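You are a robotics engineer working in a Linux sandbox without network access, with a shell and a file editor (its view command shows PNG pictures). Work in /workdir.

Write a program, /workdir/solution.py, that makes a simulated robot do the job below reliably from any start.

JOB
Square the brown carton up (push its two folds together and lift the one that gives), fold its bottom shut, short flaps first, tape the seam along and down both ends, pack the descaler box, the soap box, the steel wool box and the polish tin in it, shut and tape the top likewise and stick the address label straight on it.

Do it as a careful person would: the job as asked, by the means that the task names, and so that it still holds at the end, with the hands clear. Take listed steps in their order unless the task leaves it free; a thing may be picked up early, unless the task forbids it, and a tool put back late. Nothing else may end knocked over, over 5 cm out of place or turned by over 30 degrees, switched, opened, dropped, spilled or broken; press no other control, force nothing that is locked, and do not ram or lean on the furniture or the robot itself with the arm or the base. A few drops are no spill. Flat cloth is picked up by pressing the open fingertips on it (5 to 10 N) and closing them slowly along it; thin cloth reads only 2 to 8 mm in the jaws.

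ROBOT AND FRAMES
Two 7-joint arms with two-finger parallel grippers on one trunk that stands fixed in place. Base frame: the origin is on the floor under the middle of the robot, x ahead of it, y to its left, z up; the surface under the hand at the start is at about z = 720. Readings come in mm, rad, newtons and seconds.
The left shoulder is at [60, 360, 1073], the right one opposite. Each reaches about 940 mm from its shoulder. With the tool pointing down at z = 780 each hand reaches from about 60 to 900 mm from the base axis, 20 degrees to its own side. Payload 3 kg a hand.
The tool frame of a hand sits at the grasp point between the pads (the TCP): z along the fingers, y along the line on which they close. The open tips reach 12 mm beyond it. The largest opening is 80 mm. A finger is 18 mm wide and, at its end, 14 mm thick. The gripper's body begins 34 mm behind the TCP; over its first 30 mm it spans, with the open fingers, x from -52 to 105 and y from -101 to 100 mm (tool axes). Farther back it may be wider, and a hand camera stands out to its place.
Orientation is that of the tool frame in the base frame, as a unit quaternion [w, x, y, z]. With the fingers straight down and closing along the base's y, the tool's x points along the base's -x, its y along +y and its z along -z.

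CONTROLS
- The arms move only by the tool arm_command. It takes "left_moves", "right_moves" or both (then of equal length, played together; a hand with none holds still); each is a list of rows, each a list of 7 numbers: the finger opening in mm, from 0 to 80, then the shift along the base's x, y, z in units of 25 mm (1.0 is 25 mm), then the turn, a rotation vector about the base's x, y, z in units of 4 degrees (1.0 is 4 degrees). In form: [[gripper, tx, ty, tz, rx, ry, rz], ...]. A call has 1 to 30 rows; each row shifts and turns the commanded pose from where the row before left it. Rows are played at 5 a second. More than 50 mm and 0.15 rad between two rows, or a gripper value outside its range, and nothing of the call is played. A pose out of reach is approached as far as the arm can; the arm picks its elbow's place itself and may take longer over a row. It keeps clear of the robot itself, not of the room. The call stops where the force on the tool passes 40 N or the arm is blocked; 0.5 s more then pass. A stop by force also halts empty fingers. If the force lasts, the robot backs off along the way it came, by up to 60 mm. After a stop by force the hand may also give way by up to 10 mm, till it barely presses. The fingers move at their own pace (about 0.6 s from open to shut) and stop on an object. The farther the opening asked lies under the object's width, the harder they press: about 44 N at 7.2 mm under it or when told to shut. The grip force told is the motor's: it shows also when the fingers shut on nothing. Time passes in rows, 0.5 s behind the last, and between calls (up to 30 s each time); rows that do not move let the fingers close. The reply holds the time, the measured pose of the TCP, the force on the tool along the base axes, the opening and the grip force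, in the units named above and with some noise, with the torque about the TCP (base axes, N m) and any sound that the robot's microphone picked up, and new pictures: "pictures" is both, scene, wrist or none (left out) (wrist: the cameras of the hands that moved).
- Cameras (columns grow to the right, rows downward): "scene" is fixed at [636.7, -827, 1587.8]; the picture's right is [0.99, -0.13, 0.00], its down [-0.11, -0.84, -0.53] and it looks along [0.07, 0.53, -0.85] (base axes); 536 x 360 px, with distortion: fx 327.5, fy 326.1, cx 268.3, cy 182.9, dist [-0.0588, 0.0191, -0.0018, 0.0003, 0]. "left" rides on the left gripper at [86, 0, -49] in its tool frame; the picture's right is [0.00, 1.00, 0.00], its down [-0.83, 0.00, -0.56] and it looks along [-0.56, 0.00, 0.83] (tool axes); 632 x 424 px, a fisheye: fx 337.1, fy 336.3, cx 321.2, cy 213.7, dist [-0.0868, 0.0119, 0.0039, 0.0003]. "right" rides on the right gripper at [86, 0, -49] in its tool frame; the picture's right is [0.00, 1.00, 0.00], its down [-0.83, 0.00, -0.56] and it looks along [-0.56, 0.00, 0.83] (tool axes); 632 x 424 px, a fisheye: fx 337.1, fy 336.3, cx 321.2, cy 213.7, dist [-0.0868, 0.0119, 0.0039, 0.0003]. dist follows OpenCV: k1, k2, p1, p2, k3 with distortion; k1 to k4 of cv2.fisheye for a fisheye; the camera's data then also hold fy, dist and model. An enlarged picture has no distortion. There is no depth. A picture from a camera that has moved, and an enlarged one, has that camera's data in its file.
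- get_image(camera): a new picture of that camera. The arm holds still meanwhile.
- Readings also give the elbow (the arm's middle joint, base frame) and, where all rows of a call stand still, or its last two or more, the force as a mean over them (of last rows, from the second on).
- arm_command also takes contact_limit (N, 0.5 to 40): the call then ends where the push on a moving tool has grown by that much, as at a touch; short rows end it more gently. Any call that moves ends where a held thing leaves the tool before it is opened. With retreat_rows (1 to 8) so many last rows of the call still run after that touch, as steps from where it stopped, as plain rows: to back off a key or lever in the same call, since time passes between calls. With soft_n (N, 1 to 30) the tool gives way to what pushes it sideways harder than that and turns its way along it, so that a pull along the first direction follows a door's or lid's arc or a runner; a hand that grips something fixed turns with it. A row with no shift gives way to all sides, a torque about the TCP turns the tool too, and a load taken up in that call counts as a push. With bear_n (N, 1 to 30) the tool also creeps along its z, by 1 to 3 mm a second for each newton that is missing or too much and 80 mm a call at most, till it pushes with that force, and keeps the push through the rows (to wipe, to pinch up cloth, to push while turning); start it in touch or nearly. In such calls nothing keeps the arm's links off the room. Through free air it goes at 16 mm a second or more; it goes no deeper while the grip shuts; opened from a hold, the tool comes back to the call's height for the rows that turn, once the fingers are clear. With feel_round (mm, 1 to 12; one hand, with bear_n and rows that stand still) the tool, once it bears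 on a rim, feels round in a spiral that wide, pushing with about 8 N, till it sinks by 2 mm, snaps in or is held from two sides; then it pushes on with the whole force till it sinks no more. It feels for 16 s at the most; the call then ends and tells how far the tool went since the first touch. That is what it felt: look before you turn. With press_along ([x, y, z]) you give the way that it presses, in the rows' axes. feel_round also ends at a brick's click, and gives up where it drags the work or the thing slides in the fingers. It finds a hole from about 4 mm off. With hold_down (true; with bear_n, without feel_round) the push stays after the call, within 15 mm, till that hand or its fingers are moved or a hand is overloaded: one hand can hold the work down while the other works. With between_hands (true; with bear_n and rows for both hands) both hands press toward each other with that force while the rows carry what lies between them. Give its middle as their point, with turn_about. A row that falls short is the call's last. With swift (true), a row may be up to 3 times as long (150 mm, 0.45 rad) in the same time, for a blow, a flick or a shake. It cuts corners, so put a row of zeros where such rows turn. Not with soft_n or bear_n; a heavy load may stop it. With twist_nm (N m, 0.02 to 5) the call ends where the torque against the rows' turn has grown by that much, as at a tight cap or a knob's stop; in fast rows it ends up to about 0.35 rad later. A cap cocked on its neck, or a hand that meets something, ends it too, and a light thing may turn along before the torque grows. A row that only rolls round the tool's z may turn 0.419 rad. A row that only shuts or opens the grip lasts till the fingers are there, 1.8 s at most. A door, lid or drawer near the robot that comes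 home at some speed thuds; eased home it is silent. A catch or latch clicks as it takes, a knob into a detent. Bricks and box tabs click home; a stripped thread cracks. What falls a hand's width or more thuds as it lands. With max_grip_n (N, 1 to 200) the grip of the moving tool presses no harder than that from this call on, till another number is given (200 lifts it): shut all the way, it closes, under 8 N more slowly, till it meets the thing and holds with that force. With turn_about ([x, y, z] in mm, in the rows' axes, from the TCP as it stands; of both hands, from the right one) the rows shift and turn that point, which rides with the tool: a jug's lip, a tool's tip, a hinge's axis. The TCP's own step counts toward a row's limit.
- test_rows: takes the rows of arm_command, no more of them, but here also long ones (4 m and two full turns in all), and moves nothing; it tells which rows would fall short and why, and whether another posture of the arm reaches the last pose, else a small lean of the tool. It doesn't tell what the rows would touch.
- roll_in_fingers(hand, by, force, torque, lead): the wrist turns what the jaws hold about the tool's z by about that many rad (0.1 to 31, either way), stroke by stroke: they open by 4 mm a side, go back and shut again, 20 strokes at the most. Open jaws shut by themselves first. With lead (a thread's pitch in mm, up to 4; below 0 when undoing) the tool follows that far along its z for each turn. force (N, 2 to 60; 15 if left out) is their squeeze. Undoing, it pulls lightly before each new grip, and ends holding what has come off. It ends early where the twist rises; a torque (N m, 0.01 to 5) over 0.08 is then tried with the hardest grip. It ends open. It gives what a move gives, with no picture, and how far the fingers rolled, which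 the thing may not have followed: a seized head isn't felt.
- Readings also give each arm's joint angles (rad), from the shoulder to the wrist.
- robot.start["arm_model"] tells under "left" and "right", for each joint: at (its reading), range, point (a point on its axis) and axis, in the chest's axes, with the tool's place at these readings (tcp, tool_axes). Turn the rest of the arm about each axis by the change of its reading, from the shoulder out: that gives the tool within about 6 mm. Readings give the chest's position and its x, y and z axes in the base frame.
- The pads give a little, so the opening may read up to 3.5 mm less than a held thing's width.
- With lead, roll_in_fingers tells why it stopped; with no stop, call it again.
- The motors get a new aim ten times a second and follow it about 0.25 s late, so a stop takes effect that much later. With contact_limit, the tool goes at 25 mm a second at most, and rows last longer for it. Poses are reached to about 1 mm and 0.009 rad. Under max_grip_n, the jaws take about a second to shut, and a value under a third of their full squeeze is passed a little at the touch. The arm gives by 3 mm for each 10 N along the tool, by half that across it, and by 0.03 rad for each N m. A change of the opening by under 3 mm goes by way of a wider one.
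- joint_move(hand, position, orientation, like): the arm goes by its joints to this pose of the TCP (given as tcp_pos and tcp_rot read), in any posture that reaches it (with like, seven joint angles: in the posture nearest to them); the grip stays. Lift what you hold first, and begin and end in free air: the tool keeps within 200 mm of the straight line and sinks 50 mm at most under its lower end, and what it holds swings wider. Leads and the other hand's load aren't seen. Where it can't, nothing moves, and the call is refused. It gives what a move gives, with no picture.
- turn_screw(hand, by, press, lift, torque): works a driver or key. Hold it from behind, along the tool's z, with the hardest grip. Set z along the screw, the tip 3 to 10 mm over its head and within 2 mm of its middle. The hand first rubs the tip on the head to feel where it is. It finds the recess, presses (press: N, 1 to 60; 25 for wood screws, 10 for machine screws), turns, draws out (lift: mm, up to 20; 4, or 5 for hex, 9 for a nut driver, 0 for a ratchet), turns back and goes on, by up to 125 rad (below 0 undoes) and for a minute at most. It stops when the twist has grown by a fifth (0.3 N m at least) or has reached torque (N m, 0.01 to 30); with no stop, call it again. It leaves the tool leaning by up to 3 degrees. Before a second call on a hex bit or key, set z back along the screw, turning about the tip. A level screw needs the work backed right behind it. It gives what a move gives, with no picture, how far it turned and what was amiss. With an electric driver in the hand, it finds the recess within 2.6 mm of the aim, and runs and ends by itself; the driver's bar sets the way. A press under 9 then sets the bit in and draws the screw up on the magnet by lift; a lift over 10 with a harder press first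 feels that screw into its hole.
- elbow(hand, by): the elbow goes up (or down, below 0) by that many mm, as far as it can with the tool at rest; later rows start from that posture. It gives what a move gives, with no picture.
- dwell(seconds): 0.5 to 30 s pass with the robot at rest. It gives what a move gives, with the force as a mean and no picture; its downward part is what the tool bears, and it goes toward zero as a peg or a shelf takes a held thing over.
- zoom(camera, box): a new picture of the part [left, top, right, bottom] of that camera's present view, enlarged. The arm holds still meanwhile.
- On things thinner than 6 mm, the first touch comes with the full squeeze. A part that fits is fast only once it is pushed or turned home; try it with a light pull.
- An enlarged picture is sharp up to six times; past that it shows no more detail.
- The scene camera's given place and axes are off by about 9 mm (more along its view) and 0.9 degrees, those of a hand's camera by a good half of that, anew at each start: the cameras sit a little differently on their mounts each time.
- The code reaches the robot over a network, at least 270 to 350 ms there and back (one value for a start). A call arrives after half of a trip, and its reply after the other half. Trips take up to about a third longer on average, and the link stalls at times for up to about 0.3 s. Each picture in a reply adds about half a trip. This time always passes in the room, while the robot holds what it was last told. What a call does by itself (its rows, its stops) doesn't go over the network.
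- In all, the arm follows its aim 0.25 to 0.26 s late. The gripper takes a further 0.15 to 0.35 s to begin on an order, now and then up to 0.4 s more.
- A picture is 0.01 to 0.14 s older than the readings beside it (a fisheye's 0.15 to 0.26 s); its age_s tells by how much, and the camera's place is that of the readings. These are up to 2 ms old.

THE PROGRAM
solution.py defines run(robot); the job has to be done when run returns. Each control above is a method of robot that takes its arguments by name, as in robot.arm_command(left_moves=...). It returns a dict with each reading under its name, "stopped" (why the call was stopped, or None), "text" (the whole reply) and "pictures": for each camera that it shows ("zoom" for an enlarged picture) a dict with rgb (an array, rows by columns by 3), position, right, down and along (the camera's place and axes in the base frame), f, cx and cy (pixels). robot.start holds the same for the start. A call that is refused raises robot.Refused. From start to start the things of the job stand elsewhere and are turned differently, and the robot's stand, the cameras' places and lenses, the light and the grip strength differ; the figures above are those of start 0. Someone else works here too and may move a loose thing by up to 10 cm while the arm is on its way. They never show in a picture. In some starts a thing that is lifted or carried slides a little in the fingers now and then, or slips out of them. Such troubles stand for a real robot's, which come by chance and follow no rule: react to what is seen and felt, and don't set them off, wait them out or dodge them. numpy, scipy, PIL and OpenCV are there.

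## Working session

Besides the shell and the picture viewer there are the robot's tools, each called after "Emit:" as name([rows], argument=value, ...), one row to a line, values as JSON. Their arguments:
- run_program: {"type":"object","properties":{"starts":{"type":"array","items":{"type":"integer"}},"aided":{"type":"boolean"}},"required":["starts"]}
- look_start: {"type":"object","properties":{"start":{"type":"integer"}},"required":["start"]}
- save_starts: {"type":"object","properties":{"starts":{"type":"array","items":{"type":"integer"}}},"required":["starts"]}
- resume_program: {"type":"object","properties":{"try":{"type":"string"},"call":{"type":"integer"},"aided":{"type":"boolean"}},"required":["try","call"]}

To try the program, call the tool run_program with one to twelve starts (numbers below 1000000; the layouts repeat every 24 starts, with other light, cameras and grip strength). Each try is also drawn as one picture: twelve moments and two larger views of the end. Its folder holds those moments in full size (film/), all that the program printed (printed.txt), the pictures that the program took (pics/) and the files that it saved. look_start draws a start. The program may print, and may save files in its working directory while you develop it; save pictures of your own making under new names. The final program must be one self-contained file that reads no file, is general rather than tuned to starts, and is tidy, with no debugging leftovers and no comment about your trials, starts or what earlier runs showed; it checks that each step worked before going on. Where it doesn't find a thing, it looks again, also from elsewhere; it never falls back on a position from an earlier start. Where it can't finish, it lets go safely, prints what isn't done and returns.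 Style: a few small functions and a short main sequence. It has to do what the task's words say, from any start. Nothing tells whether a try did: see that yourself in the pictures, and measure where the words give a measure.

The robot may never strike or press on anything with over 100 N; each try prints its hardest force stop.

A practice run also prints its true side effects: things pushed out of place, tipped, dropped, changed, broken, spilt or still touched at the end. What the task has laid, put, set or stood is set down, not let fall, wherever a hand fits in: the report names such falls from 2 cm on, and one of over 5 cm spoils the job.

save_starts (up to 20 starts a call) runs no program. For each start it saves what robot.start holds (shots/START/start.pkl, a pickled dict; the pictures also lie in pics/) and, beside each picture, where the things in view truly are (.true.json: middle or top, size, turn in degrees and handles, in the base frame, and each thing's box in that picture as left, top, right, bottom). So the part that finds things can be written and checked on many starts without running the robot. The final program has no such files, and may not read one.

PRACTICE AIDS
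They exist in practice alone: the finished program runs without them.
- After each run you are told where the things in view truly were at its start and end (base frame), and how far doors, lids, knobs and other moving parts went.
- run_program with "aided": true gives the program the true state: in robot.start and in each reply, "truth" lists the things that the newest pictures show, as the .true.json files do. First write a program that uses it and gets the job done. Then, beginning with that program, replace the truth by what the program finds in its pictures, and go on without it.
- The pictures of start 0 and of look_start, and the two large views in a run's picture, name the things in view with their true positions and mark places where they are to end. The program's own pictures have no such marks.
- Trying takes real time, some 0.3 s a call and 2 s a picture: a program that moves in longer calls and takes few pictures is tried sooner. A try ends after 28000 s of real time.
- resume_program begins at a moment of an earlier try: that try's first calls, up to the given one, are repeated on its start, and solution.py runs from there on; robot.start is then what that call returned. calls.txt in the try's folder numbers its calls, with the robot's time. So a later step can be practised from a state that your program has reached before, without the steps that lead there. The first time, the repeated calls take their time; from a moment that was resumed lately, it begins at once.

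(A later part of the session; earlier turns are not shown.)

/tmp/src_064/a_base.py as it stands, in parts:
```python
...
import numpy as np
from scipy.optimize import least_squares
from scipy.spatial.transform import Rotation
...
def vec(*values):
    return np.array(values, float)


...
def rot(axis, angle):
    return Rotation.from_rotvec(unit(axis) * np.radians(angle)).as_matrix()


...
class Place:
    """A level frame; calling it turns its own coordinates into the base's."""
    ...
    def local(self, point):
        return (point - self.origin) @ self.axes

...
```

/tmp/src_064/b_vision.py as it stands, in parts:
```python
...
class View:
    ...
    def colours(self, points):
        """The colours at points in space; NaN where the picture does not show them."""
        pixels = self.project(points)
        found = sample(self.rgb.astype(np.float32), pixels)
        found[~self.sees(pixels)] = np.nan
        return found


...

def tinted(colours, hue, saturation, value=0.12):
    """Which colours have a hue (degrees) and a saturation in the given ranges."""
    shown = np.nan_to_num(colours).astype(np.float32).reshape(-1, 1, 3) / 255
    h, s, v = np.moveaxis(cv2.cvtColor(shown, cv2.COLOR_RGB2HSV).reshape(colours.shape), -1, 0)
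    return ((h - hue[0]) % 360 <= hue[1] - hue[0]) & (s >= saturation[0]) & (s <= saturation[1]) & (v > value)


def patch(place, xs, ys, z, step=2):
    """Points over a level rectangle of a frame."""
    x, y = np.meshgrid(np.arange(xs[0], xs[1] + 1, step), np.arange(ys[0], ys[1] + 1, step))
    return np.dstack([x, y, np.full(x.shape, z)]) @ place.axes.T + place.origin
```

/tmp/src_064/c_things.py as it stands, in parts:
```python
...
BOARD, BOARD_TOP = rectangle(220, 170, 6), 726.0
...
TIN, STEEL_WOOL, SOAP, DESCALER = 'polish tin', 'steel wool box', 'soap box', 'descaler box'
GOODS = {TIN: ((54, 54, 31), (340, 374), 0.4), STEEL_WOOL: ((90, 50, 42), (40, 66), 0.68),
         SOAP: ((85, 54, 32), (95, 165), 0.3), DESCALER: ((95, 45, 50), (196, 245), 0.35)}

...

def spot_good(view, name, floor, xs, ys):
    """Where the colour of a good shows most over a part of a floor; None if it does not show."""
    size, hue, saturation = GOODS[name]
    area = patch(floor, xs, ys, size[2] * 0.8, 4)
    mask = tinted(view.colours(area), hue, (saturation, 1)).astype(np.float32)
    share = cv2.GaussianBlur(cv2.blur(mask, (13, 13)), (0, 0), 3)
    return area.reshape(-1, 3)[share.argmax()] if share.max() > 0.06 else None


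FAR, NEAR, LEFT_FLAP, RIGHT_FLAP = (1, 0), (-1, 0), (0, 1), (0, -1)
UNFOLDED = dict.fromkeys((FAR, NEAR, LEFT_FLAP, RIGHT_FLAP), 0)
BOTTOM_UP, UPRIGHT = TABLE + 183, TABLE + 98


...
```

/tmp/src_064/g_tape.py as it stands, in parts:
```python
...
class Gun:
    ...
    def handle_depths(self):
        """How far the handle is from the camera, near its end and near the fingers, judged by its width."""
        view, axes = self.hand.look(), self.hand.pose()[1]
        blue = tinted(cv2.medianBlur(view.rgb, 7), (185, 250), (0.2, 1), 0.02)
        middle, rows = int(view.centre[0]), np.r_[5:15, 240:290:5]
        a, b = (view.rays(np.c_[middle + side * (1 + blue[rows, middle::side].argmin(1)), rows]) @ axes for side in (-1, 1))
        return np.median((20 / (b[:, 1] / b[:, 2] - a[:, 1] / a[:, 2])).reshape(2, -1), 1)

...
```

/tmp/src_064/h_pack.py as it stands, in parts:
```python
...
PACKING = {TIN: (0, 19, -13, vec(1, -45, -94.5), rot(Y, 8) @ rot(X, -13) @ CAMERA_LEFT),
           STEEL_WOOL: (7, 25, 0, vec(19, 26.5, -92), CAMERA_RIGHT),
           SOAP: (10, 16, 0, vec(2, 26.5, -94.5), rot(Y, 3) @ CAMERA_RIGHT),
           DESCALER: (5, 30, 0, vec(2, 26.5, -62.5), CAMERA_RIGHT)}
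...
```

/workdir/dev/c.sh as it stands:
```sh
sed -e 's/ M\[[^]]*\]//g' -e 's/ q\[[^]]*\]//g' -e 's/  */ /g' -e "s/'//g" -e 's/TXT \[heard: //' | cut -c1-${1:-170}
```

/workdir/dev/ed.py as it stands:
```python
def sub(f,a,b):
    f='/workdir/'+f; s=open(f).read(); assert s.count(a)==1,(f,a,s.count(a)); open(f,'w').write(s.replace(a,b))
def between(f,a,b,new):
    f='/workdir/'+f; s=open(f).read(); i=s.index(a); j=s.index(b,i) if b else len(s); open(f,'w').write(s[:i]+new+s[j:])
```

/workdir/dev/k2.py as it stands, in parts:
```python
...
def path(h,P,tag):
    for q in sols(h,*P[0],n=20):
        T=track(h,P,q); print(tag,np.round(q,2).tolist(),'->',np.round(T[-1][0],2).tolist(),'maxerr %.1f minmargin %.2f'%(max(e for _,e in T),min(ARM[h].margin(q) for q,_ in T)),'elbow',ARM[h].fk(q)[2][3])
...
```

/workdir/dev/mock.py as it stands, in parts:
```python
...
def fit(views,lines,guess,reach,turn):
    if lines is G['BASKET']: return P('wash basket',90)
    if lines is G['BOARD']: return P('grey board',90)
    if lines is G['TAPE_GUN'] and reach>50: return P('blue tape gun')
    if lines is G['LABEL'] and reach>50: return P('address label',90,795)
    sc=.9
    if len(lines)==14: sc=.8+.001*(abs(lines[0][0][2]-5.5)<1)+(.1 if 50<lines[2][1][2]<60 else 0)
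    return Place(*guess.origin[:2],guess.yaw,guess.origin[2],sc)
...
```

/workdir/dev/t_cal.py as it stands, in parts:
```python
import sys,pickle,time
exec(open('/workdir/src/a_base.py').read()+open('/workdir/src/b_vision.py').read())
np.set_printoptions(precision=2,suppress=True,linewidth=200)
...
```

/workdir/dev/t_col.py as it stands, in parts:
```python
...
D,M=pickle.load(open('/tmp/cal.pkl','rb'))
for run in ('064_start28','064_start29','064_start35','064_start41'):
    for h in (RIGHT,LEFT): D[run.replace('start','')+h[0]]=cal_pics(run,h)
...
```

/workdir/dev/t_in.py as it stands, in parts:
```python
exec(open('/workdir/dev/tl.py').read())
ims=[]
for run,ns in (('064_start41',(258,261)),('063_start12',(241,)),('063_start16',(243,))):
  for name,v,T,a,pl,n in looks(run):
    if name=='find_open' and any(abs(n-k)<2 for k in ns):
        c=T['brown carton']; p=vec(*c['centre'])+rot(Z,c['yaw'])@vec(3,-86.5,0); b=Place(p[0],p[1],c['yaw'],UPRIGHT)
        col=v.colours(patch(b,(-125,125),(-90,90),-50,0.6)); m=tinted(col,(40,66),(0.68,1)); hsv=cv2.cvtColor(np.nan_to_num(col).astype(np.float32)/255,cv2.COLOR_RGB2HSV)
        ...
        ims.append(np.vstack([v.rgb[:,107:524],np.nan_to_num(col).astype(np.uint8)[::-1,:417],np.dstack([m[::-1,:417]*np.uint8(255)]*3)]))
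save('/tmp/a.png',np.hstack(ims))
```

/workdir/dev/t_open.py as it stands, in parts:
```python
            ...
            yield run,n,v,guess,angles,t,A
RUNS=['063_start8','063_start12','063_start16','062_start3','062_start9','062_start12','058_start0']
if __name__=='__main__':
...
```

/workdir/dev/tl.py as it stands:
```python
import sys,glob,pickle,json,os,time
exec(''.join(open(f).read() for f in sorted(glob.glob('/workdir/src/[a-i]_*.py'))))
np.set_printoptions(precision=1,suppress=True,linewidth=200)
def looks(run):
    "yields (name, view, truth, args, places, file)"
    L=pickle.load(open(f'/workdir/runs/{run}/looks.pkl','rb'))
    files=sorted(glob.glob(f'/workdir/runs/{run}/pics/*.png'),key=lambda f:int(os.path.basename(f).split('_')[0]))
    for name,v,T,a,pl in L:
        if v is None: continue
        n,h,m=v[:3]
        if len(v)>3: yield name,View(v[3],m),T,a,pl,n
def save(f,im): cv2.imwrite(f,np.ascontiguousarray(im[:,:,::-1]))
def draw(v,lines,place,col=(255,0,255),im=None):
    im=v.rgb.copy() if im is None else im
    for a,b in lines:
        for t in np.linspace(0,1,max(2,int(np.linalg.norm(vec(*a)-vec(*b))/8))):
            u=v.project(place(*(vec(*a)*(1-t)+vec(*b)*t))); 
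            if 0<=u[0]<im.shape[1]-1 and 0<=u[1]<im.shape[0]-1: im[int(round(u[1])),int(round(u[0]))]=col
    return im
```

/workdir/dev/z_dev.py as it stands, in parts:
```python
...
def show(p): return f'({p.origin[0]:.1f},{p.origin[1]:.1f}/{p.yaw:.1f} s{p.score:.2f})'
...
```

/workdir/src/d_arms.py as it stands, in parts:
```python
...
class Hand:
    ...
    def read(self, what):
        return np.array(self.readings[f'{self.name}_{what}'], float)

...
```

```bash
cd /workdir && cat > dev/t_in2.py <<'EOF'
exec(open('/workdir/dev/tl.py').read())
runs=['062_start12','062_start3','062_start9','063_start12','063_start16','063_start8','064_start41']
ims=[]
def hsv(c): return cv2.cvtColor(np.nan_to_num(c).astype(np.float32).reshape(-1,1,3)/255,cv2.COLOR_RGB2HSV).reshape(-1,3)
for run in runs:
  row=[]
  for name,v,T,a,pl,n in looks(run):
    if name!='look_in': continue
    c=T['brown carton']; p=vec(*c['centre'])+rot(Z,c['yaw'])@vec(3,-86.5,0); b=Place(p[0],p[1],c['yaw'],UPRIGHT)
    g=a[0]; size=GOODS[g][0]; fl=PACKING[g][3][2]
    col=v.colours(patch(b,(-125,125),(-90,90),fl+size[2],1))
    t=T.get(g)
    if t:
        gp=Place(*t['centre'][:2],t.get('yaw',0),t['centre'][2]+size[2]/2)
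        k=.35 if g==TIN else .45
        h=hsv(v.colours(patch(gp,(-size[0]*k,size[0]*k),(-size[1]*k,size[1]*k),0,1)))
        hb=hsv(col)
        print(run[2:],n,g[:5],np.round(b.local(vec(*t['centre']))).astype(int),'h',np.percentile((h[:,0]+60)%360-60,[10,50,90]).round(),'s',np.percentile(h[:,1],[10,50,90]).round(2).tolist(),'v %.2f'%np.median(h[:,2]),'| card h',np.percentile(hb[:,0],[25,50,75]).round(),'s',np.percentile(hb[:,1],[25,50,75]).round(2).tolist())
    row.append(np.nan_to_num(col).astype(np.uint8)[::-1])
  row=(row+[row[0]*0]*8)[:7]
  ims.append(np.hstack(row))
save('/tmp/a.png',np.vstack(ims))
EOF
python3 dev/t_in2.py | sed -e 's/\([0-9]\.[0-9][0-9]\)[0-9]*/\1/g' -e 's/  */ /g'
```

```text
2_start12 201 polis [ 5 -48 -79] h [17. 36. 44.] s [0.17, 0.2, 0.41] v 0.86 | card h [32. 33. 33.] s [0.4, 0.5, 0.65]
2_start12 235 steel [ 16 31 -71] h [41. 45. 47.] s [0.75, 0.83, 0.94] v 0.61 | card h [32. 33. 34.] s [0.41, 0.62, 0.69]
2_start12 238 steel [ 16 31 -71] h [41. 45. 47.] s [0.76, 0.84, 0.95] v 0.51 | card h [32. 33. 34.] s [0.42, 0.64, 0.72]
2_start12 244 steel [ 57 32 -70] h [39. 43. 45.] s [0.37, 0.58, 0.95] v 0.69 | card h [32. 33. 34.] s [0.41, 0.6, 0.68]
2_start12 251 steel [ 88 31 -70] h [38. 40. 43.] s [0.21, 0.72, 0.94] v 0.27 | card h [32. 33. 34.] s [0.41, 0.59, 0.7]
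2_start12 272 soap [ 5 38 -78] h [ 70. 96. 126.] s [0.2, 0.4, 0.66] v 0.23 | card h [32. 33. 36.] s [0.41, 0.53, 0.7]
2_start12 293 desca [ 5 31 -37] h [214. 217. 219.] s [0.22, 0.56, 0.66] v 0.63 | card h [32. 33. 34.] s [0.41, 0.57, 0.67]
2_start3 216 polis [ 5 -51 -79] h [20. 35. 42.] s [0.24, 0.27, 0.43] v 0.86 | card h [31. 32. 33.] s [0.47, 0.56, 0.7]
2_start3 252 steel [ 17 33 -71] h [39. 43. 45.] s [0.79, 0.86, 0.97] v 0.58 | card h [31. 32. 33.] s [0.48, 0.68, 0.76]
2_start3 255 steel [ 17 33 -71] h [39. 43. 45.] s [0.8, 0.87, 0.97] v 0.56 | card h [31. 32. 33.] s [0.48, 0.69, 0.76]
2_start3 262 steel [ 90 32 -70] h [36. 38. 40.] s [0.28, 0.74, 0.96] v 0.27 | card h [31. 32. 33.] s [0.47, 0.65, 0.74]
2_start3 283 soap [ 1 38 -78] h [ 61. 89. 114.] s [0.24, 0.42, 0.71] v 0.23 | card h [31. 32. 35.] s [0.47, 0.59, 0.74]
2_start3 304 desca [ 1 31 -37] h [211. 216. 218.] s [0.16, 0.49, 0.6] v 0.64 | card h [31. 32. 33.] s [0.47, 0.6, 0.7]
2_start9 201 polis [ 8 -47 -79] h [16. 33. 39.] s [0.2, 0.22, 0.47] v 0.79 | card h [30. 31. 32.] s [0.43, 0.57, 0.69]
2_start9 248 steel [ 16 33 -71] h [39. 42. 45.] s [0.77, 0.85, 0.96] v 0.38 | card h [30. 31. 32.] s [0.44, 0.67, 0.73]
2_start9 251 steel [ 16 33 -71] h [38. 42. 45.] s [0.77, 0.85, 0.97] v 0.37 | card h [30. 31. 32.] s [0.44, 0.66, 0.73]
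2_start9 257 steel [ 56 32 -70] h [37. 41. 43.] s [0.42, 0.63, 0.96] v 0.53 | card h [30. 31. 32.] s [0.44, 0.65, 0.75]
2_start9 264 steel [ 91 32 -70] h [33. 38. 40.] s [0.21, 0.74, 0.96] v 0.23 | card h [30. 31. 32.] s [0.43, 0.64, 0.73]
2_start9 267 steel [ 91 32 -70] h [34. 38. 40.] s [0.21, 0.72, 0.96] v 0.23 | card h [30. 31. 32.] s [0.43, 0.63, 0.73]
2_start9 302 soap [ 5 34 -78] h [ 69. 92. 122.] s [0.21, 0.4, 0.7] v 0.21 | card h [31. 32. 34.] s [0.43, 0.6, 0.73]
2_start9 337 desca [ 17 262 -73] h [219. 220. 221.] s [0.53, 0.56, 0.58] v 0.63 | card h [31. 32. 33.] s [0.44, 0.61, 0.71]
2_start9 360 desca [ 8 31 -37] h [217. 221. 222.] s [0.49, 0.52, 0.58] v 0.55 | card h [30. 31. 33.] s [0.44, 0.59, 0.69]
3_start12 211 polis [ 0 -46 -79] h [16. 36. 44.] s [0.17, 0.2, 0.41] v 0.83 | card h [31. 32. 33.] s [0.41, 0.51, 0.66]
3_start12 232 steel [ 17 31 -71] h [41. 45. 47.] s [0.75, 0.83, 0.94] v 0.66 | card h [32. 33. 33.] s [0.41, 0.61, 0.68]
3_start12 235 steel [ 17 31 -71] h [41. 45. 47.] s [0.75, 0.83, 0.94] v 0.59 | card h [32. 33. 34.] s [0.41, 0.62, 0.69]
3_start12 241 steel [ 55 31 -70] h [39. 43. 45.] s [0.4, 0.6, 0.95] v 0.61 | card h [32. 33. 34.] s [0.41, 0.61, 0.71]
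3_start12 248 steel [ 91 32 -70] h [38. 40. 42.] s [0.21, 0.74, 0.95] v 0.27 | card h [32. 33. 34.] s [0.4, 0.59, 0.69]
3_start12 269 soap [ 4 37 -78] h [ 70. 96. 126.] s [0.23, 0.41, 0.67] v 0.23 | card h [32. 33. 36.] s [0.41, 0.54, 0.71]
3_start12 290 desca [ 4 30 -37] h [214. 217. 219.] s [0.23, 0.56, 0.66] v 0.63 | card h [32. 33. 34.] s [0.41, 0.57, 0.67]
3_start16 213 polis [ -1 -40 -79] h [12. 29. 39.] s [0.14, 0.17, 0.44] v 0.70 | card h [29. 30. 31.] s [0.38, 0.51, 0.68]
3_start16 234 steel [ 15 33 -71] h [40. 45. 46.] s [0.76, 0.84, 0.96] v 0.46 | card h [29. 31. 32.] s [0.39, 0.63, 0.72]
3_start16 237 steel [ 15 33 -71] h [40. 45. 46.] s [0.76, 0.84, 0.96] v 0.49 | card h [29. 30. 32.] s [0.39, 0.62, 0.71]
3_start16 243 steel [ 28 32 -70] h [40. 45. 46.] s [0.76, 0.85, 0.96] v 0.50 | card h [30. 31. 32.] s [0.39, 0.64, 0.71]
3_start16 250 steel [ 90 31 -70] h [32. 39. 41.] s [0.18, 0.76, 0.95] v 0.23 | card h [30. 31. 32.] s [0.38, 0.58, 0.71]
3_start16 285 soap [ 3 38 -78] h [ 75. 104. 131.] s [0.18, 0.4, 0.67] v 0.23 | card h [30. 31. 34.] s [0.38, 0.53, 0.71]
3_start16 306 desca [ 1 30 -37] h [218. 220. 221.] s [0.27, 0.6, 0.69] v 0.54 | card h [29. 31. 32.] s [0.39, 0.58, 0.69]
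3_start8 230 polis [-26 306 -77] h [ 8. 28. 40.] s [0.21, 0.29, 0.75] v 0.85 | card h [30. 30. 31.] s [0.48, 0.59, 0.75]
3_start8 253 polis [ 2 -42 -79] h [11. 30. 37.] s [0.25, 0.29, 0.6] v 0.87 | card h [29. 30. 31.] s [0.47, 0.58, 0.71]
3_start8 274 steel [ 17 30 -71] h [38. 43. 44.] s [0.79, 0.85, 0.97] v 0.66 | card h [30. 30. 31.] s [0.48, 0.68, 0.76]
3_start8 277 steel [ 17 30 -71] h [38. 43. 44.] s [0.78, 0.85, 0.96] v 0.73 | card h [30. 30. 31.] s [0.48, 0.66, 0.74]
3_start8 287 steel [ 88 30 -70] h [36. 38. 43.] s [0.71, 0.8, 0.93] v 0.28 | card h [30. 30. 31.] s [0.48, 0.59, 0.74]
3_start8 298 steel [ 88 30 -70] h [37. 38. 44.] s [0.71, 0.8, 0.93] v 0.29 | card h [30. 30. 31.] s [0.48, 0.58, 0.74]
3_start8 309 steel [ 88 30 -70] h [37. 38. 43.] s [0.71, 0.81, 0.94] v 0.27 | card h [30. 30. 31.] s [0.48, 0.59, 0.74]
3_start8 344 soap [ 9 33 -76] h [ 61. 91. 117.] s [0.22, 0.42, 0.64] v 0.42 | card h [30. 31. 34.] s [0.47, 0.54, 0.73]
3_start8 355 desca [ 67 394 -67] h [0. 0. 0.] s [0.0, 0.0, 0.0] v 0.00 | card h [30. 31. 32.] s [0.49, 0.57, 0.74]
3_start8 368 desca [ 67 394 -67] h [0. 0. 0.] s [0.0, 0.0, 0.0] v 0.00 | card h [30. 31. 32.] s [0.48, 0.54, 0.71]
3_start8 390 desca [ 9 26 -35] h [215. 217. 218.] s [0.17, 0.54, 0.65] v 0.56 | card h [30. 30. 32.] s [0.48, 0.6, 0.72]
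4_start41 215 polis [ 0 -45 -79] h [16. 31. 36.] s [0.23, 0.26, 0.49] v 0.81 | card h [29. 29. 30.] s [0.47, 0.53, 0.69]
4_start41 236 steel [ 17 32 -71] h [38. 42. 44.] s [0.78, 0.85, 0.97] v 0.68 | card h [29. 30. 30.] s [0.47, 0.66, 0.74]
4_start41 239 steel [ 17 32 -71] h [38. 42. 44.] s [0.78, 0.85, 0.97] v 0.67 | card h [29. 30. 30.] s [0.47, 0.66, 0.74]
4_start41 249 steel [ 57 31 -70] h [37. 42. 44.] s [0.72, 0.8, 0.86] v 0.67 | card h [29. 30. 30.] s [0.47, 0.57, 0.72]
4_start41 260 steel [ 92 31 -70] h [36. 37. 42.] s [0.66, 0.81, 0.95] v 0.25 | card h [29. 30. 30.] s [0.47, 0.54, 0.71]
4_start41 271 steel [ 92 31 -70] h [36. 37. 41.] s [0.66, 0.81, 0.95] v 0.26 | card h [29. 30. 30.] s [0.47, 0.54, 0.7]
4_start41 282 steel [ 93 31 -70] h [36. 37. 40.] s [0.66, 0.81, 0.95] v 0.26 | card h [29. 30. 30.] s [0.47, 0.53, 0.7]
```

View /tmp/a.png

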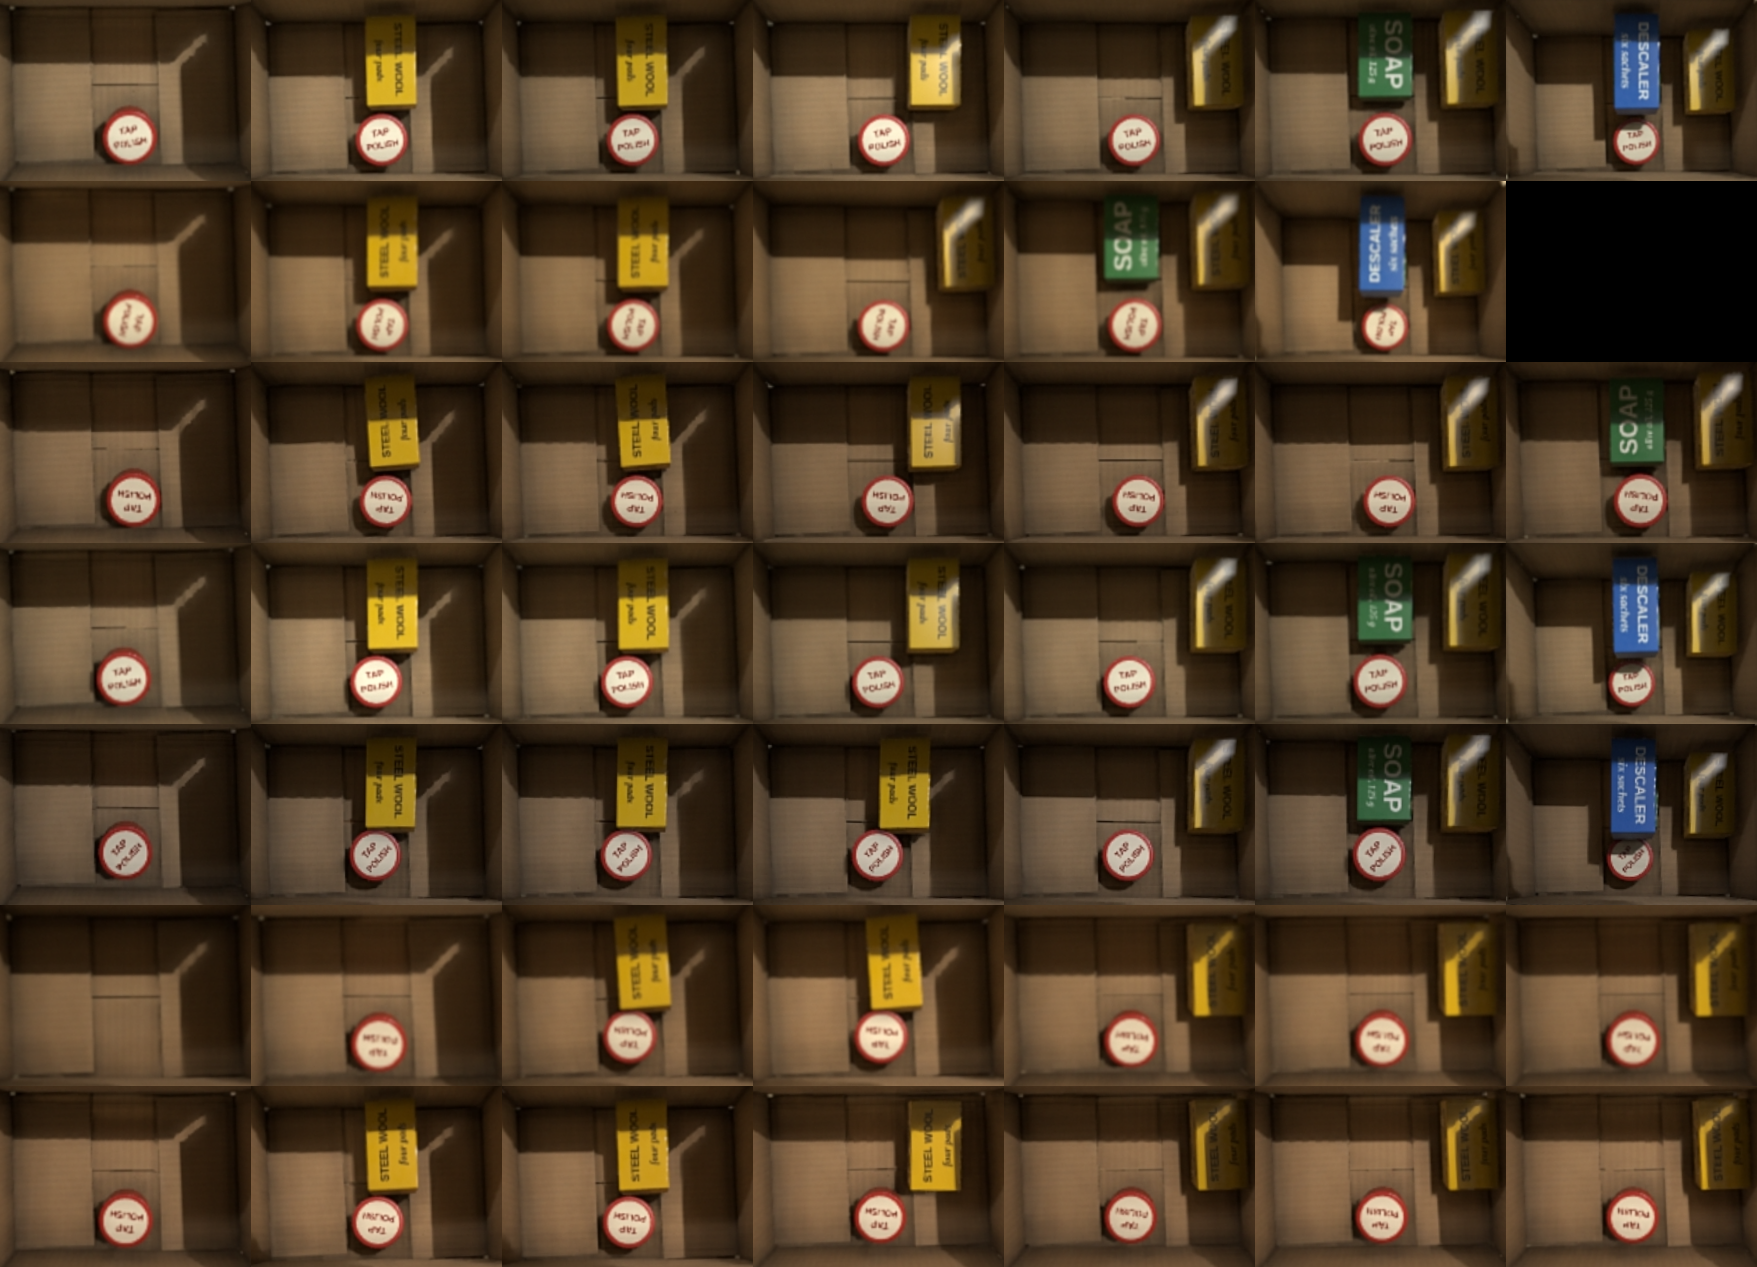

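```bash
cd /workdir && python3 - <<'EOF'
exec(open('dev/ed.py').read())
between('src/b_vision.py',"def tinted(","def patch(",'''def hsv(colours):
    """Hues (degrees), saturations and values."""
    shown = np.nan_to_num(colours).astype(np.float32).reshape(-1, 1, 3) / 255
    return np.moveaxis(cv2.cvtColor(shown, cv2.COLOR_RGB2HSV).reshape(colours.shape), -1, 0)


def tinted(colours, hue, saturation, value=0.12):
    """Which colours have a hue in a range, and at least some saturation and value."""
    h, s, v = hsv(colours)
    return ((h - hue[0]) % 360 <= hue[1] - hue[0]) & (s >= saturation) & (v > value)


''')
sub('src/g_tape.py',"(185, 250), (0.2, 1), 0.02)","(185, 250), 0.2, 0.02)")
between('src/c_things.py',"def spot_good(","FAR, NEAR,",'''def spot_good(view, name, floor, xs, ys):
    """Where the colour of a good shows most over a part of a floor; None if it does not show."""
    size, hue, saturation = GOODS[name]
    area = patch(floor, xs, ys, size[2] * 0.8, 4)
    colours = view.colours(area)
    brown = hsv(colours)[0][tinted(colours, (15, 45), 0.25)]
    if name == STEEL_WOOL and brown.size:
        hue = np.median(brown) + 5, hue[1]
    share = cv2.GaussianBlur(cv2.blur(tinted(colours, hue, saturation).astype(np.float32), (13, 13)), (0, 0), 3)
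    return area.reshape(-1, 3)[share.argmax()] if share.max() > 0.06 else None


''')
sub('src/c_things.py',"(40, 66), 0.68)","(37, 66), 0.6)")
EOF
cat > dev/t_in3.py <<'EOF'
exec(open('/workdir/dev/tl.py').read())
import inspect
src=open('/workdir/src/c_things.py').read(); i=src.index('def spot_good'); j=src.index('FAR, NEAR,')
exec(src[i:j].replace("return area.reshape(-1, 3)[share.argmax()] if share.max() > 0.06 else None","return area.reshape(-1, 3)[share.argmax()], share.max()"))
runs=['062_start12','062_start3','062_start9','063_start12','063_start16','063_start8','064_start41']
for run in runs:
  out={g:[] for g in GOODS}; absent={g:0 for g in GOODS}
  for name,v,T,a,pl,n in looks(run):
    if name!='look_in': continue
    c=T['brown carton']; p=vec(*c['centre'])+rot(Z,c['yaw'])@vec(3,-86.5,0); b=Place(p[0],p[1],c['yaw'],UPRIGHT)
    for g in GOODS:
        s,sh=spot_good(v,g,Place(*b.origin[:2],b.yaw,UPRIGHT+PACKING[g][3][2]),(-115,115),(-80,80))
        t=T.get(g); tl=t and b.local(vec(*t['centre']))
        if t and abs(tl[1])<90:
            if g==a[0]: out[g].append('%d:%d,%d/%.2f'%(tl[0],*(b.local(s)-tl)[:2],sh))
        else: absent[g]=max(absent[g],round(float(sh),3))
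  print(run,{g[:4]:o for g,o in out.items()},'absent',list(absent.values()))
print()
for run in sorted(glob.glob('/workdir/runs/06[234]_*')):
  run=os.path.basename(run); out={g:[] for g in GOODS}
  for name,v,T,a,pl,n in looks(run):
    if name!='good' or a[0] not in T: continue
    g=a[0]; t=vec(*T[g]['centre'])
    s,sh=spot_good(v,g,Place(0,0,0,BOARD_TOP),(520,850),(-250,100))
    out[g].append('%d/%.2f'%(np.linalg.norm((s-t)[:2]),sh))
  print(run,{g[:4]:' '.join(o) for g,o in out.items()})
EOF
python3 dev/t_in3.py | sed "s/'//g"
```

```text
062_start12 {poli: [4:-3,-31/0.22], stee: [15:-2,0/0.83, 15:-2,0/0.83, 56:0,48/0.65, 88:24,-11/0.80], soap: [4:-3,-21/0.40], desc: [4:0,-10/0.55]} absent [0, 0, 0, 0]
062_start3 {poli: [5:0,-28/0.17], stee: [16:0,0/0.83, 16:0,-4/0.82, 89:23,-16/0.77], soap: [0:0,-25/0.35], desc: [0:0,49/0.52]} absent [0, 0, 0, 0]
062_start9 {poli: [8:-3,-32/0.23], stee: [15:1,2/0.80, 15:1,2/0.81, 55:1,48/0.69, 90:22,-16/0.73, 90:22,-16/0.76], soap: [4:4,-21/0.42], desc: [7:1,-2/0.76]} absent [0, 0, 0, 0]
063_start12 {poli: [0:-2,2/0.18], stee: [16:0,4/0.80, 16:0,-3/0.82, 54:2,48/0.66, 90:22,-11/0.81], soap: [3:-2,-20/0.43], desc: [3:1,-9/0.60]} absent [0, 0, 0, 0]
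063_start16 {poli: [0:-2,4/0.20], stee: [14:-1,3/0.83, 14:-1,0/0.82, 27:-2,0/0.83, 89:23,-11/0.80], soap: [2:-5,-21/0.44], desc: [0:0,-9/0.57]} absent [0, 0, 0, 0]
063_start8 {poli: [2:-1,-37/0.17], stee: [16:-3,5/0.84, 16:0,5/0.85, 88:24,-6/0.98, 88:24,-2/0.99, 88:24,-6/0.98], soap: [8:0,-17/0.46], desc: [9:0,-6/0.55]} absent [0, 0, 0, 0]
064_start41 {poli: [0:-3,1/0.18], stee: [16:-3,3/0.83, 16:-3,3/0.83, 57:0,-2/0.82, 92:20,0/0.97, 92:20,-3/0.93, 93:19,0/0.96], soap: [], desc: []} absent [0, 0, 0, 0]

062_start12 {poli: 15/0.23 15/0.20, stee: 31/0.36 37/0.25 38/0.23, soap: 3/0.59 25/0.33, desc: 10/0.55 30/0.42}
062_start3 {poli: 20/0.32 16/0.23, stee: 5/0.90 44/0.82 22/0.80, soap: 17/0.50 7/0.57, desc: 35/0.13 20/0.55}
062_start4 {poli: 14/0.23, stee: 4/0.84, soap: 12/0.50, desc: 13/0.49}
062_start9 {poli: 17/0.16 16/0.24, stee: 35/0.37 19/0.70 18/0.71 19/0.69, soap: 412/0.00 412/0.00 22/0.47, desc: 445/0.00 445/0.00 27/0.67 0/0.72 0/0.74}
063_start12 {poli: 15/0.23 15/0.18, stee: 31/0.39 37/0.25, soap: 3/0.58 25/0.34, desc: 10/0.55 34/0.40}
063_start16 {poli: 27/0.02 23/0.26 15/0.24, stee: 16/0.72 4/0.80, soap: 46/0.40 29/0.61 34/0.61, desc: 3/0.74 17/0.65}
063_start4 {poli: 12/0.24, stee: 4/0.84, soap: 12/0.50, desc: 17/0.51}
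063_start8 {poli: 10/0.17 18/0.25 10/0.18 14/0.22, stee: 13/0.74 21/0.76 29/0.69, soap: 39/0.21 35/0.18 37/0.37 29/0.41, desc: 40/0.41 46/0.36 38/0.54 46/0.36 38/0.55 48/0.39 38/0.55}
064_start28 {poli: 12/0.24, stee: 2/0.85, soap: 8/0.53, desc: 13/0.49}
064_start29 {poli: 16/0.16, stee: 13/0.74, soap: 34/0.09, desc: 28/0.61}
064_start35 {poli: 15/0.27, stee: 8/0.85, soap: 5/0.50, desc: 13/0.52}
064_start41 {poli: 12/0.25 11/0.22, stee: 4/0.82 20/0.71, soap: 37/0.10, desc: 32/0.60}
```

```bash
cd /workdir && python3 - <<'EOF'
exec(open('dev/ed.py').read())
sub('src/c_things.py',"""    share = cv2.GaussianBlur(cv2.blur(tinted(colours, hue, saturation).astype(np.float32), (13, 13)), (0, 0), 3)
""","""    share = gaussian_filter(tinted(colours, hue, saturation).astype(float), 5, mode='constant')
""")
sub('src/a_base.py',"from scipy.optimize","from scipy.ndimage import gaussian_filter\nfrom scipy.optimize")
EOF
python3 dev/t_in3.py | sed "s/'//g"
cat > /tmp/t.py <<'EOF'
exec(open('/workdir/dev/tl.py').read())
ims=[]
for run,g in (('064_start29',SOAP),('064_start41',SOAP),('063_start16',TIN),('063_start8',SOAP)):
  for name,v,T,a,pl,n in looks(run):
    if name=='good' and a[0]==g:
        t=T[g]; size=GOODS[g][0]; gp=Place(*t['centre'][:2],t.get('yaw',0),t['centre'][2]+size[2]/2)
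        h=hsv(v.colours(patch(gp,(-size[0]*.45,size[0]*.45),(-size[1]*.45,size[1]*.45),0,1))).reshape(3,-1)
        print(run,np.percentile(h,[10,50,90],1).T.round(2).tolist()); ims.append(v.rgb); break
save('/tmp/a.png',np.vstack([np.hstack(ims[:2]),np.hstack(ims[2:])]))
EOF
python3 /tmp/t.py
```

```text
062_start12 {poli: [4:-3,4/0.17], stee: [15:-2,0/0.81, 15:-2,-3/0.81, 56:-3,28/0.44, 88:8,-11/0.53], soap: [4:-3,-25/0.39], desc: [4:0,-10/0.53]} absent [0, 0, 0, 0]
062_start3 {poli: [5:0,11/0.14], stee: [16:0,-4/0.81, 16:0,-4/0.80, 89:7,-16/0.52], soap: [0:4,-25/0.34], desc: [0:0,-6/0.47]} absent [0, 0, 0, 0]
062_start9 {poli: [8:-3,3/0.17], stee: [15:1,-1/0.78, 15:1,-1/0.79, 55:-2,24/0.50, 90:6,-20/0.50, 90:6,-20/0.51], soap: [4:4,-25/0.40], desc: [7:1,-2/0.74]} absent [0, 0, 0, 0]
063_start12 {poli: [0:-2,10/0.17], stee: [16:0,0/0.78, 16:0,-3/0.80, 54:-1,28/0.45, 90:6,-15/0.53], soap: [3:-6,-20/0.42], desc: [3:1,-9/0.59]} absent [0, 0, 0, 0]
063_start16 {poli: [0:-6,8/0.19], stee: [14:-1,0/0.81, 14:-1,0/0.80, 27:-2,0/0.81, 89:7,-15/0.55], soap: [2:-5,-21/0.43], desc: [0:0,-9/0.56]} absent [0, 0, 0, 0]
063_start8 {poli: [2:-1,2/0.14], stee: [16:-3,1/0.81, 16:0,1/0.83, 88:0,-6/0.78, 88:0,-6/0.78, 88:0,-6/0.78], soap: [8:4,-17/0.45], desc: [9:0,-6/0.54]} absent [0, 0, 0, 0]
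064_start41 {poli: [0:-7,5/0.16], stee: [16:-3,0/0.81, 16:-3,0/0.81, 57:0,-2/0.80, 92:-3,-3/0.74, 92:0,-7/0.71, 93:-4,-3/0.74], soap: [], desc: []} absent [0, 0, 0, 0]

062_start12 {poli: 21/0.24 19/0.20, stee: 31/0.36 37/0.25 38/0.23, soap: 3/0.57 29/0.32, desc: 10/0.53 34/0.41}
062_start3 {poli: 20/0.32 20/0.23, stee: 4/0.86 12/0.70 10/0.72, soap: 17/0.47 7/0.55, desc: 41/0.13 24/0.53}
062_start4 {poli: 18/0.23, stee: 4/0.81, soap: 14/0.49, desc: 11/0.48}
062_start9 {poli: 22/0.16 20/0.24, stee: 35/0.37 19/0.69 18/0.69 19/0.68, soap: 412/0.00 412/0.00 20/0.41, desc: 445/0.00 445/0.00 26/0.47 0/0.70 0/0.72}
063_start12 {poli: 19/0.23 19/0.18, stee: 31/0.40 37/0.25, soap: 3/0.55 29/0.33, desc: 7/0.53 34/0.39}
063_start16 {poli: 27/0.02 26/0.27 21/0.24, stee: 16/0.70 4/0.78, soap: 22/0.35 2/0.58 3/0.58, desc: 3/0.72 17/0.64}
063_start4 {poli: 18/0.24, stee: 4/0.82, soap: 12/0.48, desc: 17/0.49}
063_start8 {poli: 14/0.17 21/0.26 14/0.18 18/0.23, stee: 13/0.73 21/0.74 29/0.68, soap: 37/0.17 34/0.15 39/0.37 29/0.41, desc: 38/0.33 46/0.31 39/0.48 46/0.31 39/0.48 46/0.33 39/0.48}
064_start28 {poli: 18/0.24, stee: 2/0.82, soap: 8/0.52, desc: 13/0.47}
064_start29 {poli: 19/0.16, stee: 13/0.73, soap: 39/0.05, desc: 26/0.48}
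064_start35 {poli: 20/0.28, stee: 5/0.83, soap: 9/0.48, desc: 18/0.50}
064_start41 {poli: 18/0.25 19/0.22, stee: 4/0.80 20/0.70, soap: 37/0.10, desc: 36/0.59}
064_start29 [[96.06, 118.9, 125.7], [0.06, 0.13, 0.3], [0.47, 0.63, 0.81]]
064_start41 [[71.38, 89.95, 105.27], [0.07, 0.18, 0.29], [0.62, 0.78, 0.98]]
063_start16 [[0.0, 59.99, 354.48], [0.0, 0.0, 0.27], [0.41, 1.0, 1.0]]
063_start8 [[60.0, 88.03, 108.5], [0.0, 0.16, 0.31], [0.64, 0.87, 1.0]]
```

View /tmp/a.png

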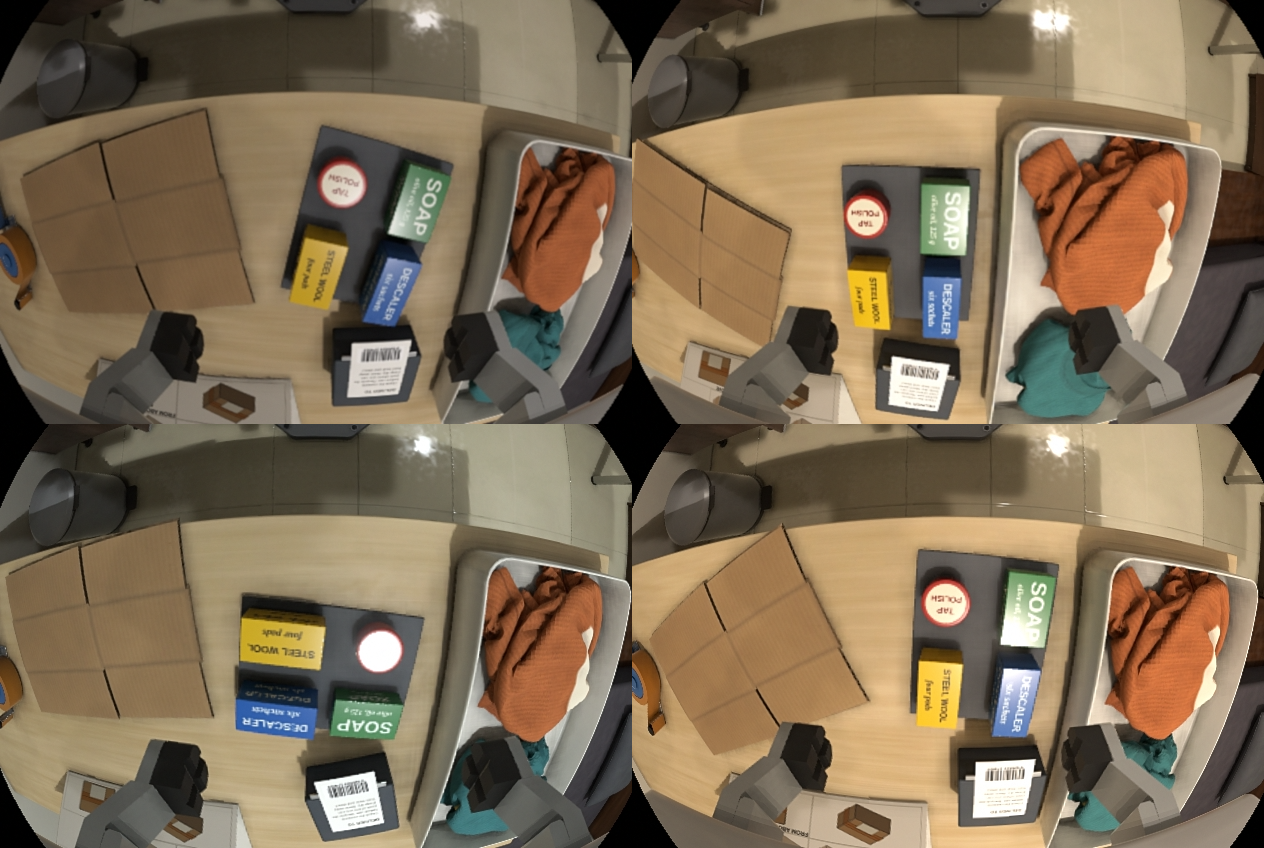

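```bash
cd /workdir && python3 - <<'EOF'
exec(open('dev/ed.py').read())
sub('src/c_things.py',"(95, 165), 0.3)","(80, 165), 0.2)")
sub('src/c_things.py',"(196, 245), 0.35)","(196, 245), 0.33)")
sub('src/c_things.py',"(340, 374), 0.4)","(340, 374), 0.3)")
EOF
cat >> dev/t_in3.py <<'EOF'
print('false positives away from the good')
exec(src[i:j].replace("def spot_good","def sg").replace("return area.reshape(-1, 3)[share.argmax()] if share.max() > 0.06 else None","return area, share"))
for run in sorted(glob.glob('/workdir/runs/06[234]_*')):
  run=os.path.basename(run); out={g:0 for g in GOODS}; last=None
  for name,v,T,a,pl,n in looks(run):
    if name!='good' or n==last: continue
    last=n
    for g in GOODS:
        cy=T['brown carton']['centre'][1] if 'brown carton' in T else -330
        be=T['wash basket']['centre'][1]-150 if 'wash basket' in T else 50
        area,sh=sg(v,g,Place(0,0,0,BOARD_TOP),(520,850),(-230,be))
        if g in T: sh[np.linalg.norm(area[...,:2]-T[g]['centre'][:2],axis=-1)<100]=0
        if sh.max()>out[g]: out[g]=round(float(sh.max()),2); w=area.reshape(-1,3)[sh.argmax()]
        if sh.max()>.05: print('   ',n,g,sh.max().round(2),area.reshape(-1,3)[sh.argmax()],g in T)
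  print(run,list(out.values()))
EOF
python3 dev/t_in3.py | sed "s/'//g" | cut -c1-220
```

```text
062_start12 {poli: [4:-3,4/0.17], stee: [15:-2,0/0.81, 15:-2,-3/0.81, 56:-3,28/0.44, 88:8,-11/0.53], soap: [4:-3,-17/0.57], desc: [4:0,-6/0.54]} absent [0, 0, 0, 0]
062_start3 {poli: [5:0,11/0.14], stee: [16:0,-4/0.81, 16:0,-4/0.80, 89:7,-16/0.52], soap: [0:4,-17/0.57], desc: [0:0,-6/0.49]} absent [0, 0, 0, 0]
062_start9 {poli: [8:-3,3/0.17], stee: [15:1,-1/0.78, 15:1,-1/0.79, 55:-2,24/0.50, 90:6,-20/0.50, 90:6,-20/0.51], soap: [4:4,-17/0.55], desc: [7:1,-2/0.74]} absent [0, 0, 0, 0]
063_start12 {poli: [0:-2,10/0.17], stee: [16:0,0/0.78, 16:0,-3/0.80, 54:-1,28/0.45, 90:6,-15/0.53], soap: [3:-2,-16/0.58], desc: [3:1,-9/0.59]} absent [0, 0, 0, 0]
063_start16 {poli: [0:-6,8/0.21], stee: [14:-1,0/0.81, 14:-1,0/0.80, 27:-2,0/0.81, 89:7,-15/0.55], soap: [2:-5,-17/0.54], desc: [0:0,-9/0.59]} absent [0, 0, 0, 0]
063_start8 {poli: [2:-1,2/0.14], stee: [16:-3,1/0.81, 16:0,1/0.83, 88:0,-6/0.78, 88:0,-6/0.78, 88:0,-6/0.78], soap: [8:0,-9/0.60], desc: [9:0,-2/0.56]} absent [0, 0, 0, 0]
064_start41 {poli: [0:-7,5/0.16], stee: [16:-3,0/0.81, 16:-3,0/0.81, 57:0,-2/0.80, 92:-3,-3/0.74, 92:0,-7/0.71, 93:-4,-3/0.74], soap: [], desc: []} absent [0, 0, 0, 0]

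062_start12 {poli: 19/0.27 19/0.22, stee: 31/0.36 37/0.25 38/0.23, soap: 2/0.71 25/0.44, desc: 10/0.54 34/0.41}
062_start3 {poli: 20/0.35 20/0.25, stee: 4/0.86 12/0.70 10/0.72, soap: 9/0.66 3/0.66, desc: 39/0.14 24/0.55}
062_start4 {poli: 18/0.24, stee: 4/0.81, soap: 5/0.68, desc: 7/0.51}
062_start9 {poli: 18/0.18 20/0.28, stee: 35/0.37 19/0.69 18/0.69 19/0.68, soap: 412/0.00 412/0.00 15/0.51, desc: 445/0.00 445/0.00 26/0.49 0/0.71 0/0.73}
063_start12 {poli: 19/0.27 15/0.20, stee: 31/0.40 37/0.25, soap: 2/0.69 25/0.44, desc: 10/0.55 34/0.41}
063_start16 {poli: 23/0.12 23/0.31 21/0.28, stee: 16/0.70 4/0.78, soap: 10/0.71 2/0.63 3/0.63, desc: 3/0.74 13/0.66}
063_start4 {poli: 18/0.25, stee: 4/0.82, soap: 5/0.68, desc: 17/0.52}
063_start8 {poli: 13/0.19 21/0.28 10/0.21 18/0.25, stee: 13/0.73 21/0.74 29/0.68, soap: 29/0.38 25/0.40 34/0.51 24/0.60, desc: 38/0.34 46/0.35 39/0.49 46/0.37 38/0.50 46/0.36 39/0.49}
064_start28 {poli: 18/0.25, stee: 2/0.82, soap: 5/0.67, desc: 15/0.48}
064_start29 {poli: 19/0.20, stee: 13/0.73, soap: 31/0.15, desc: 23/0.51}
064_start35 {poli: 20/0.29, stee: 5/0.83, soap: 5/0.67, desc: 18/0.50}
064_start41 {poli: 18/0.26 19/0.23, stee: 4/0.80 20/0.70, soap: 19/0.41, desc: 32/0.60}
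false positives away from the good
062_start12 [0.0, 0.0, 0.01, 0.01]
062_start3 [0.0, 0.01, 0.01, 0.04]
062_start4 [0.0, 0.0, 0.0, 0.0]
    184 descaler box 0.05 [640. 114. 766.] True
    285 descaler box 0.09 [636. 134. 766.] True
062_start9 [0.0, 0.02, 0.01, 0.09]
063_start12 [0.0, 0.0, 0.01, 0.01]
063_start16 [0.0, 0.01, 0.0, 0.01]
063_start4 [0.0, 0.0, 0.0, 0.01]
    201 steel wool box 0.07 [828.  -14.  759.6] True
    236 steel wool box 0.07 [828.  -14.  759.6] True
    313 descaler box 0.14 [832.  54. 766.] True
    327 descaler box 0.13 [832.  54. 766.] True
063_start8 [0.0, 0.07, 0.01, 0.14]
064_start28 [0.0, 0.0, 0.0, 0.01]
064_start29 [0.0, 0.01, 0, 0.0]
064_start35 [0.0, 0.0, 0.0, 0.01]
064_start41 [0.0, 0.01, 0.01, 0.03]
```

```bash
cd /workdir && sed -i 's/(196, 245), 0.33)/(196, 245), 0.35)/' src/c_things.py && for r in 062_start9 062_start3 063_start12 063_start16 063_start8 064_start28 064_start41 064_start29; do echo "## $r"; grep -E "fold_long|take_over/press_at" runs/$r/log.txt | grep -E " B |l\[.*r\[|fold_long" | awk 'NR%1==0' | sh dev/c.sh 130 | grep -vE "F\[-?[01],-?[01],-?[01]\] g0.. *$" ; done
```

```text
## 062_start9
109 294s shut_bottom/fold_long:816 l[625,-283,926] F[0,2,4] g0.0 r[660,-348,926] F[1,-3,4] g0.2 
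114 302s take_over/press_at:824 B l[610,-312,923] F[-2,-5,11] g0.0 
393 917s shut_top/fold_long:816 l[590,-279,842] F[1,-1,4] g0.1 
399 934s shut_top/fold_long:816 r[669,-350,841] F[0,-4,6] g0.3 
404 943s take_over/press_at:824 B l[603,-306,839] F[-4,3,16] g0.1 
## 062_start3
124 330s shut_bottom/fold_long:816 l[616,-280,926] F[1,1,5] g0.0 r[650,-344,927] F[2,-3,6] g0.1 
129 339s take_over/press_at:824 B l[602,-310,923] F[1,-6,8] g0.0 
338 825s shut_top/fold_long:816 l[587,-280,841] F[0,0,4] g0.0 
344 842s shut_top/fold_long:816 r[668,-349,840] F[0,-4,5] g0.2 
349 852s take_over/press_at:824 B l[600,-306,839] F[-1,2,15] g0.0 
## 063_start12
116 308s shut_bottom/fold_long:823 l[620,-280,926] F[0,0,4] g0.0 r[654,-345,925] F[-2,-2,5] g0.0 
121 317s take_over/press_at:831 B l[605,-310,923] F[0,-7,10] g0.0 
324 797s shut_top/fold_long:823 l[586,-285,841] F[2,0,4] g0.0 
330 814s shut_top/fold_long:823 r[666,-356,841] F[0,-4,5] g0.0 
335 824s take_over/press_at:831 B l[600,-311,839] F[-3,2,17] g0.0 
## 063_start16
118 314s shut_bottom/fold_long:823 l[619,-282,927] F[-1,1,5] g0.0 r[650,-345,924] F[1,-2,5] g0.0 
123 323s take_over/press_at:831 B l[604,-312,923] F[0,-6,10] g0.0 
340 828s shut_top/fold_long:823 l[584,-280,841] F[0,-1,5] g0.0 
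346 846s shut_top/fold_long:823 r[662,-352,841] F[-1,-3,4] g0.0 
351 854s take_over/press_at:831 B l[597,-306,838] F[-2,2,17] g0.0 
## 063_start8
123 328s shut_bottom/fold_long:823 l[619,-280,927] F[1,0,4] g0.1 r[650,-347,927] F[0,-1,6] g0.0 
128 336s take_over/press_at:831 B l[603,-310,922] F[0,-6,10] g0.1 
423 1012s shut_top/fold_long:823 l[603,-283,842] F[0,-1,6] g0.1 
429 1030s shut_top/fold_long:823 r[682,-355,841] F[0,-3,6] g0.0 
434 1038s take_over/press_at:831 B l[614,-309,838] F[-5,1,16] g0.1 
## 064_start28
108 292s shut_bottom/fold_long:861 l[612,-286,926] F[1,1,5] g0.0 r[646,-349,926] F[-2,-3,6] g0.1 
113 301s take_over/press_at:869 B l[599,-315,923] F[1,-8,10] g0.0 
## 064_start41
117 314s shut_bottom/fold_long:861 l[624,-280,927] F[1,1,5] g0.0 r[653,-346,928] F[0,-3,5] g0.2 
122 323s take_over/press_at:869 B l[606,-309,923] F[-4,-5,15] g0.0 
## 064_start29
117 323s shut_bottom/fold_long:861 l[612,-286,926] F[1,0,4] g0.0 r[646,-351,927] F[-1,0,6] g0.0 
122 332s take_over/press_at:869 B l[597,-316,923] F[0,-4,12] g0.0 
```

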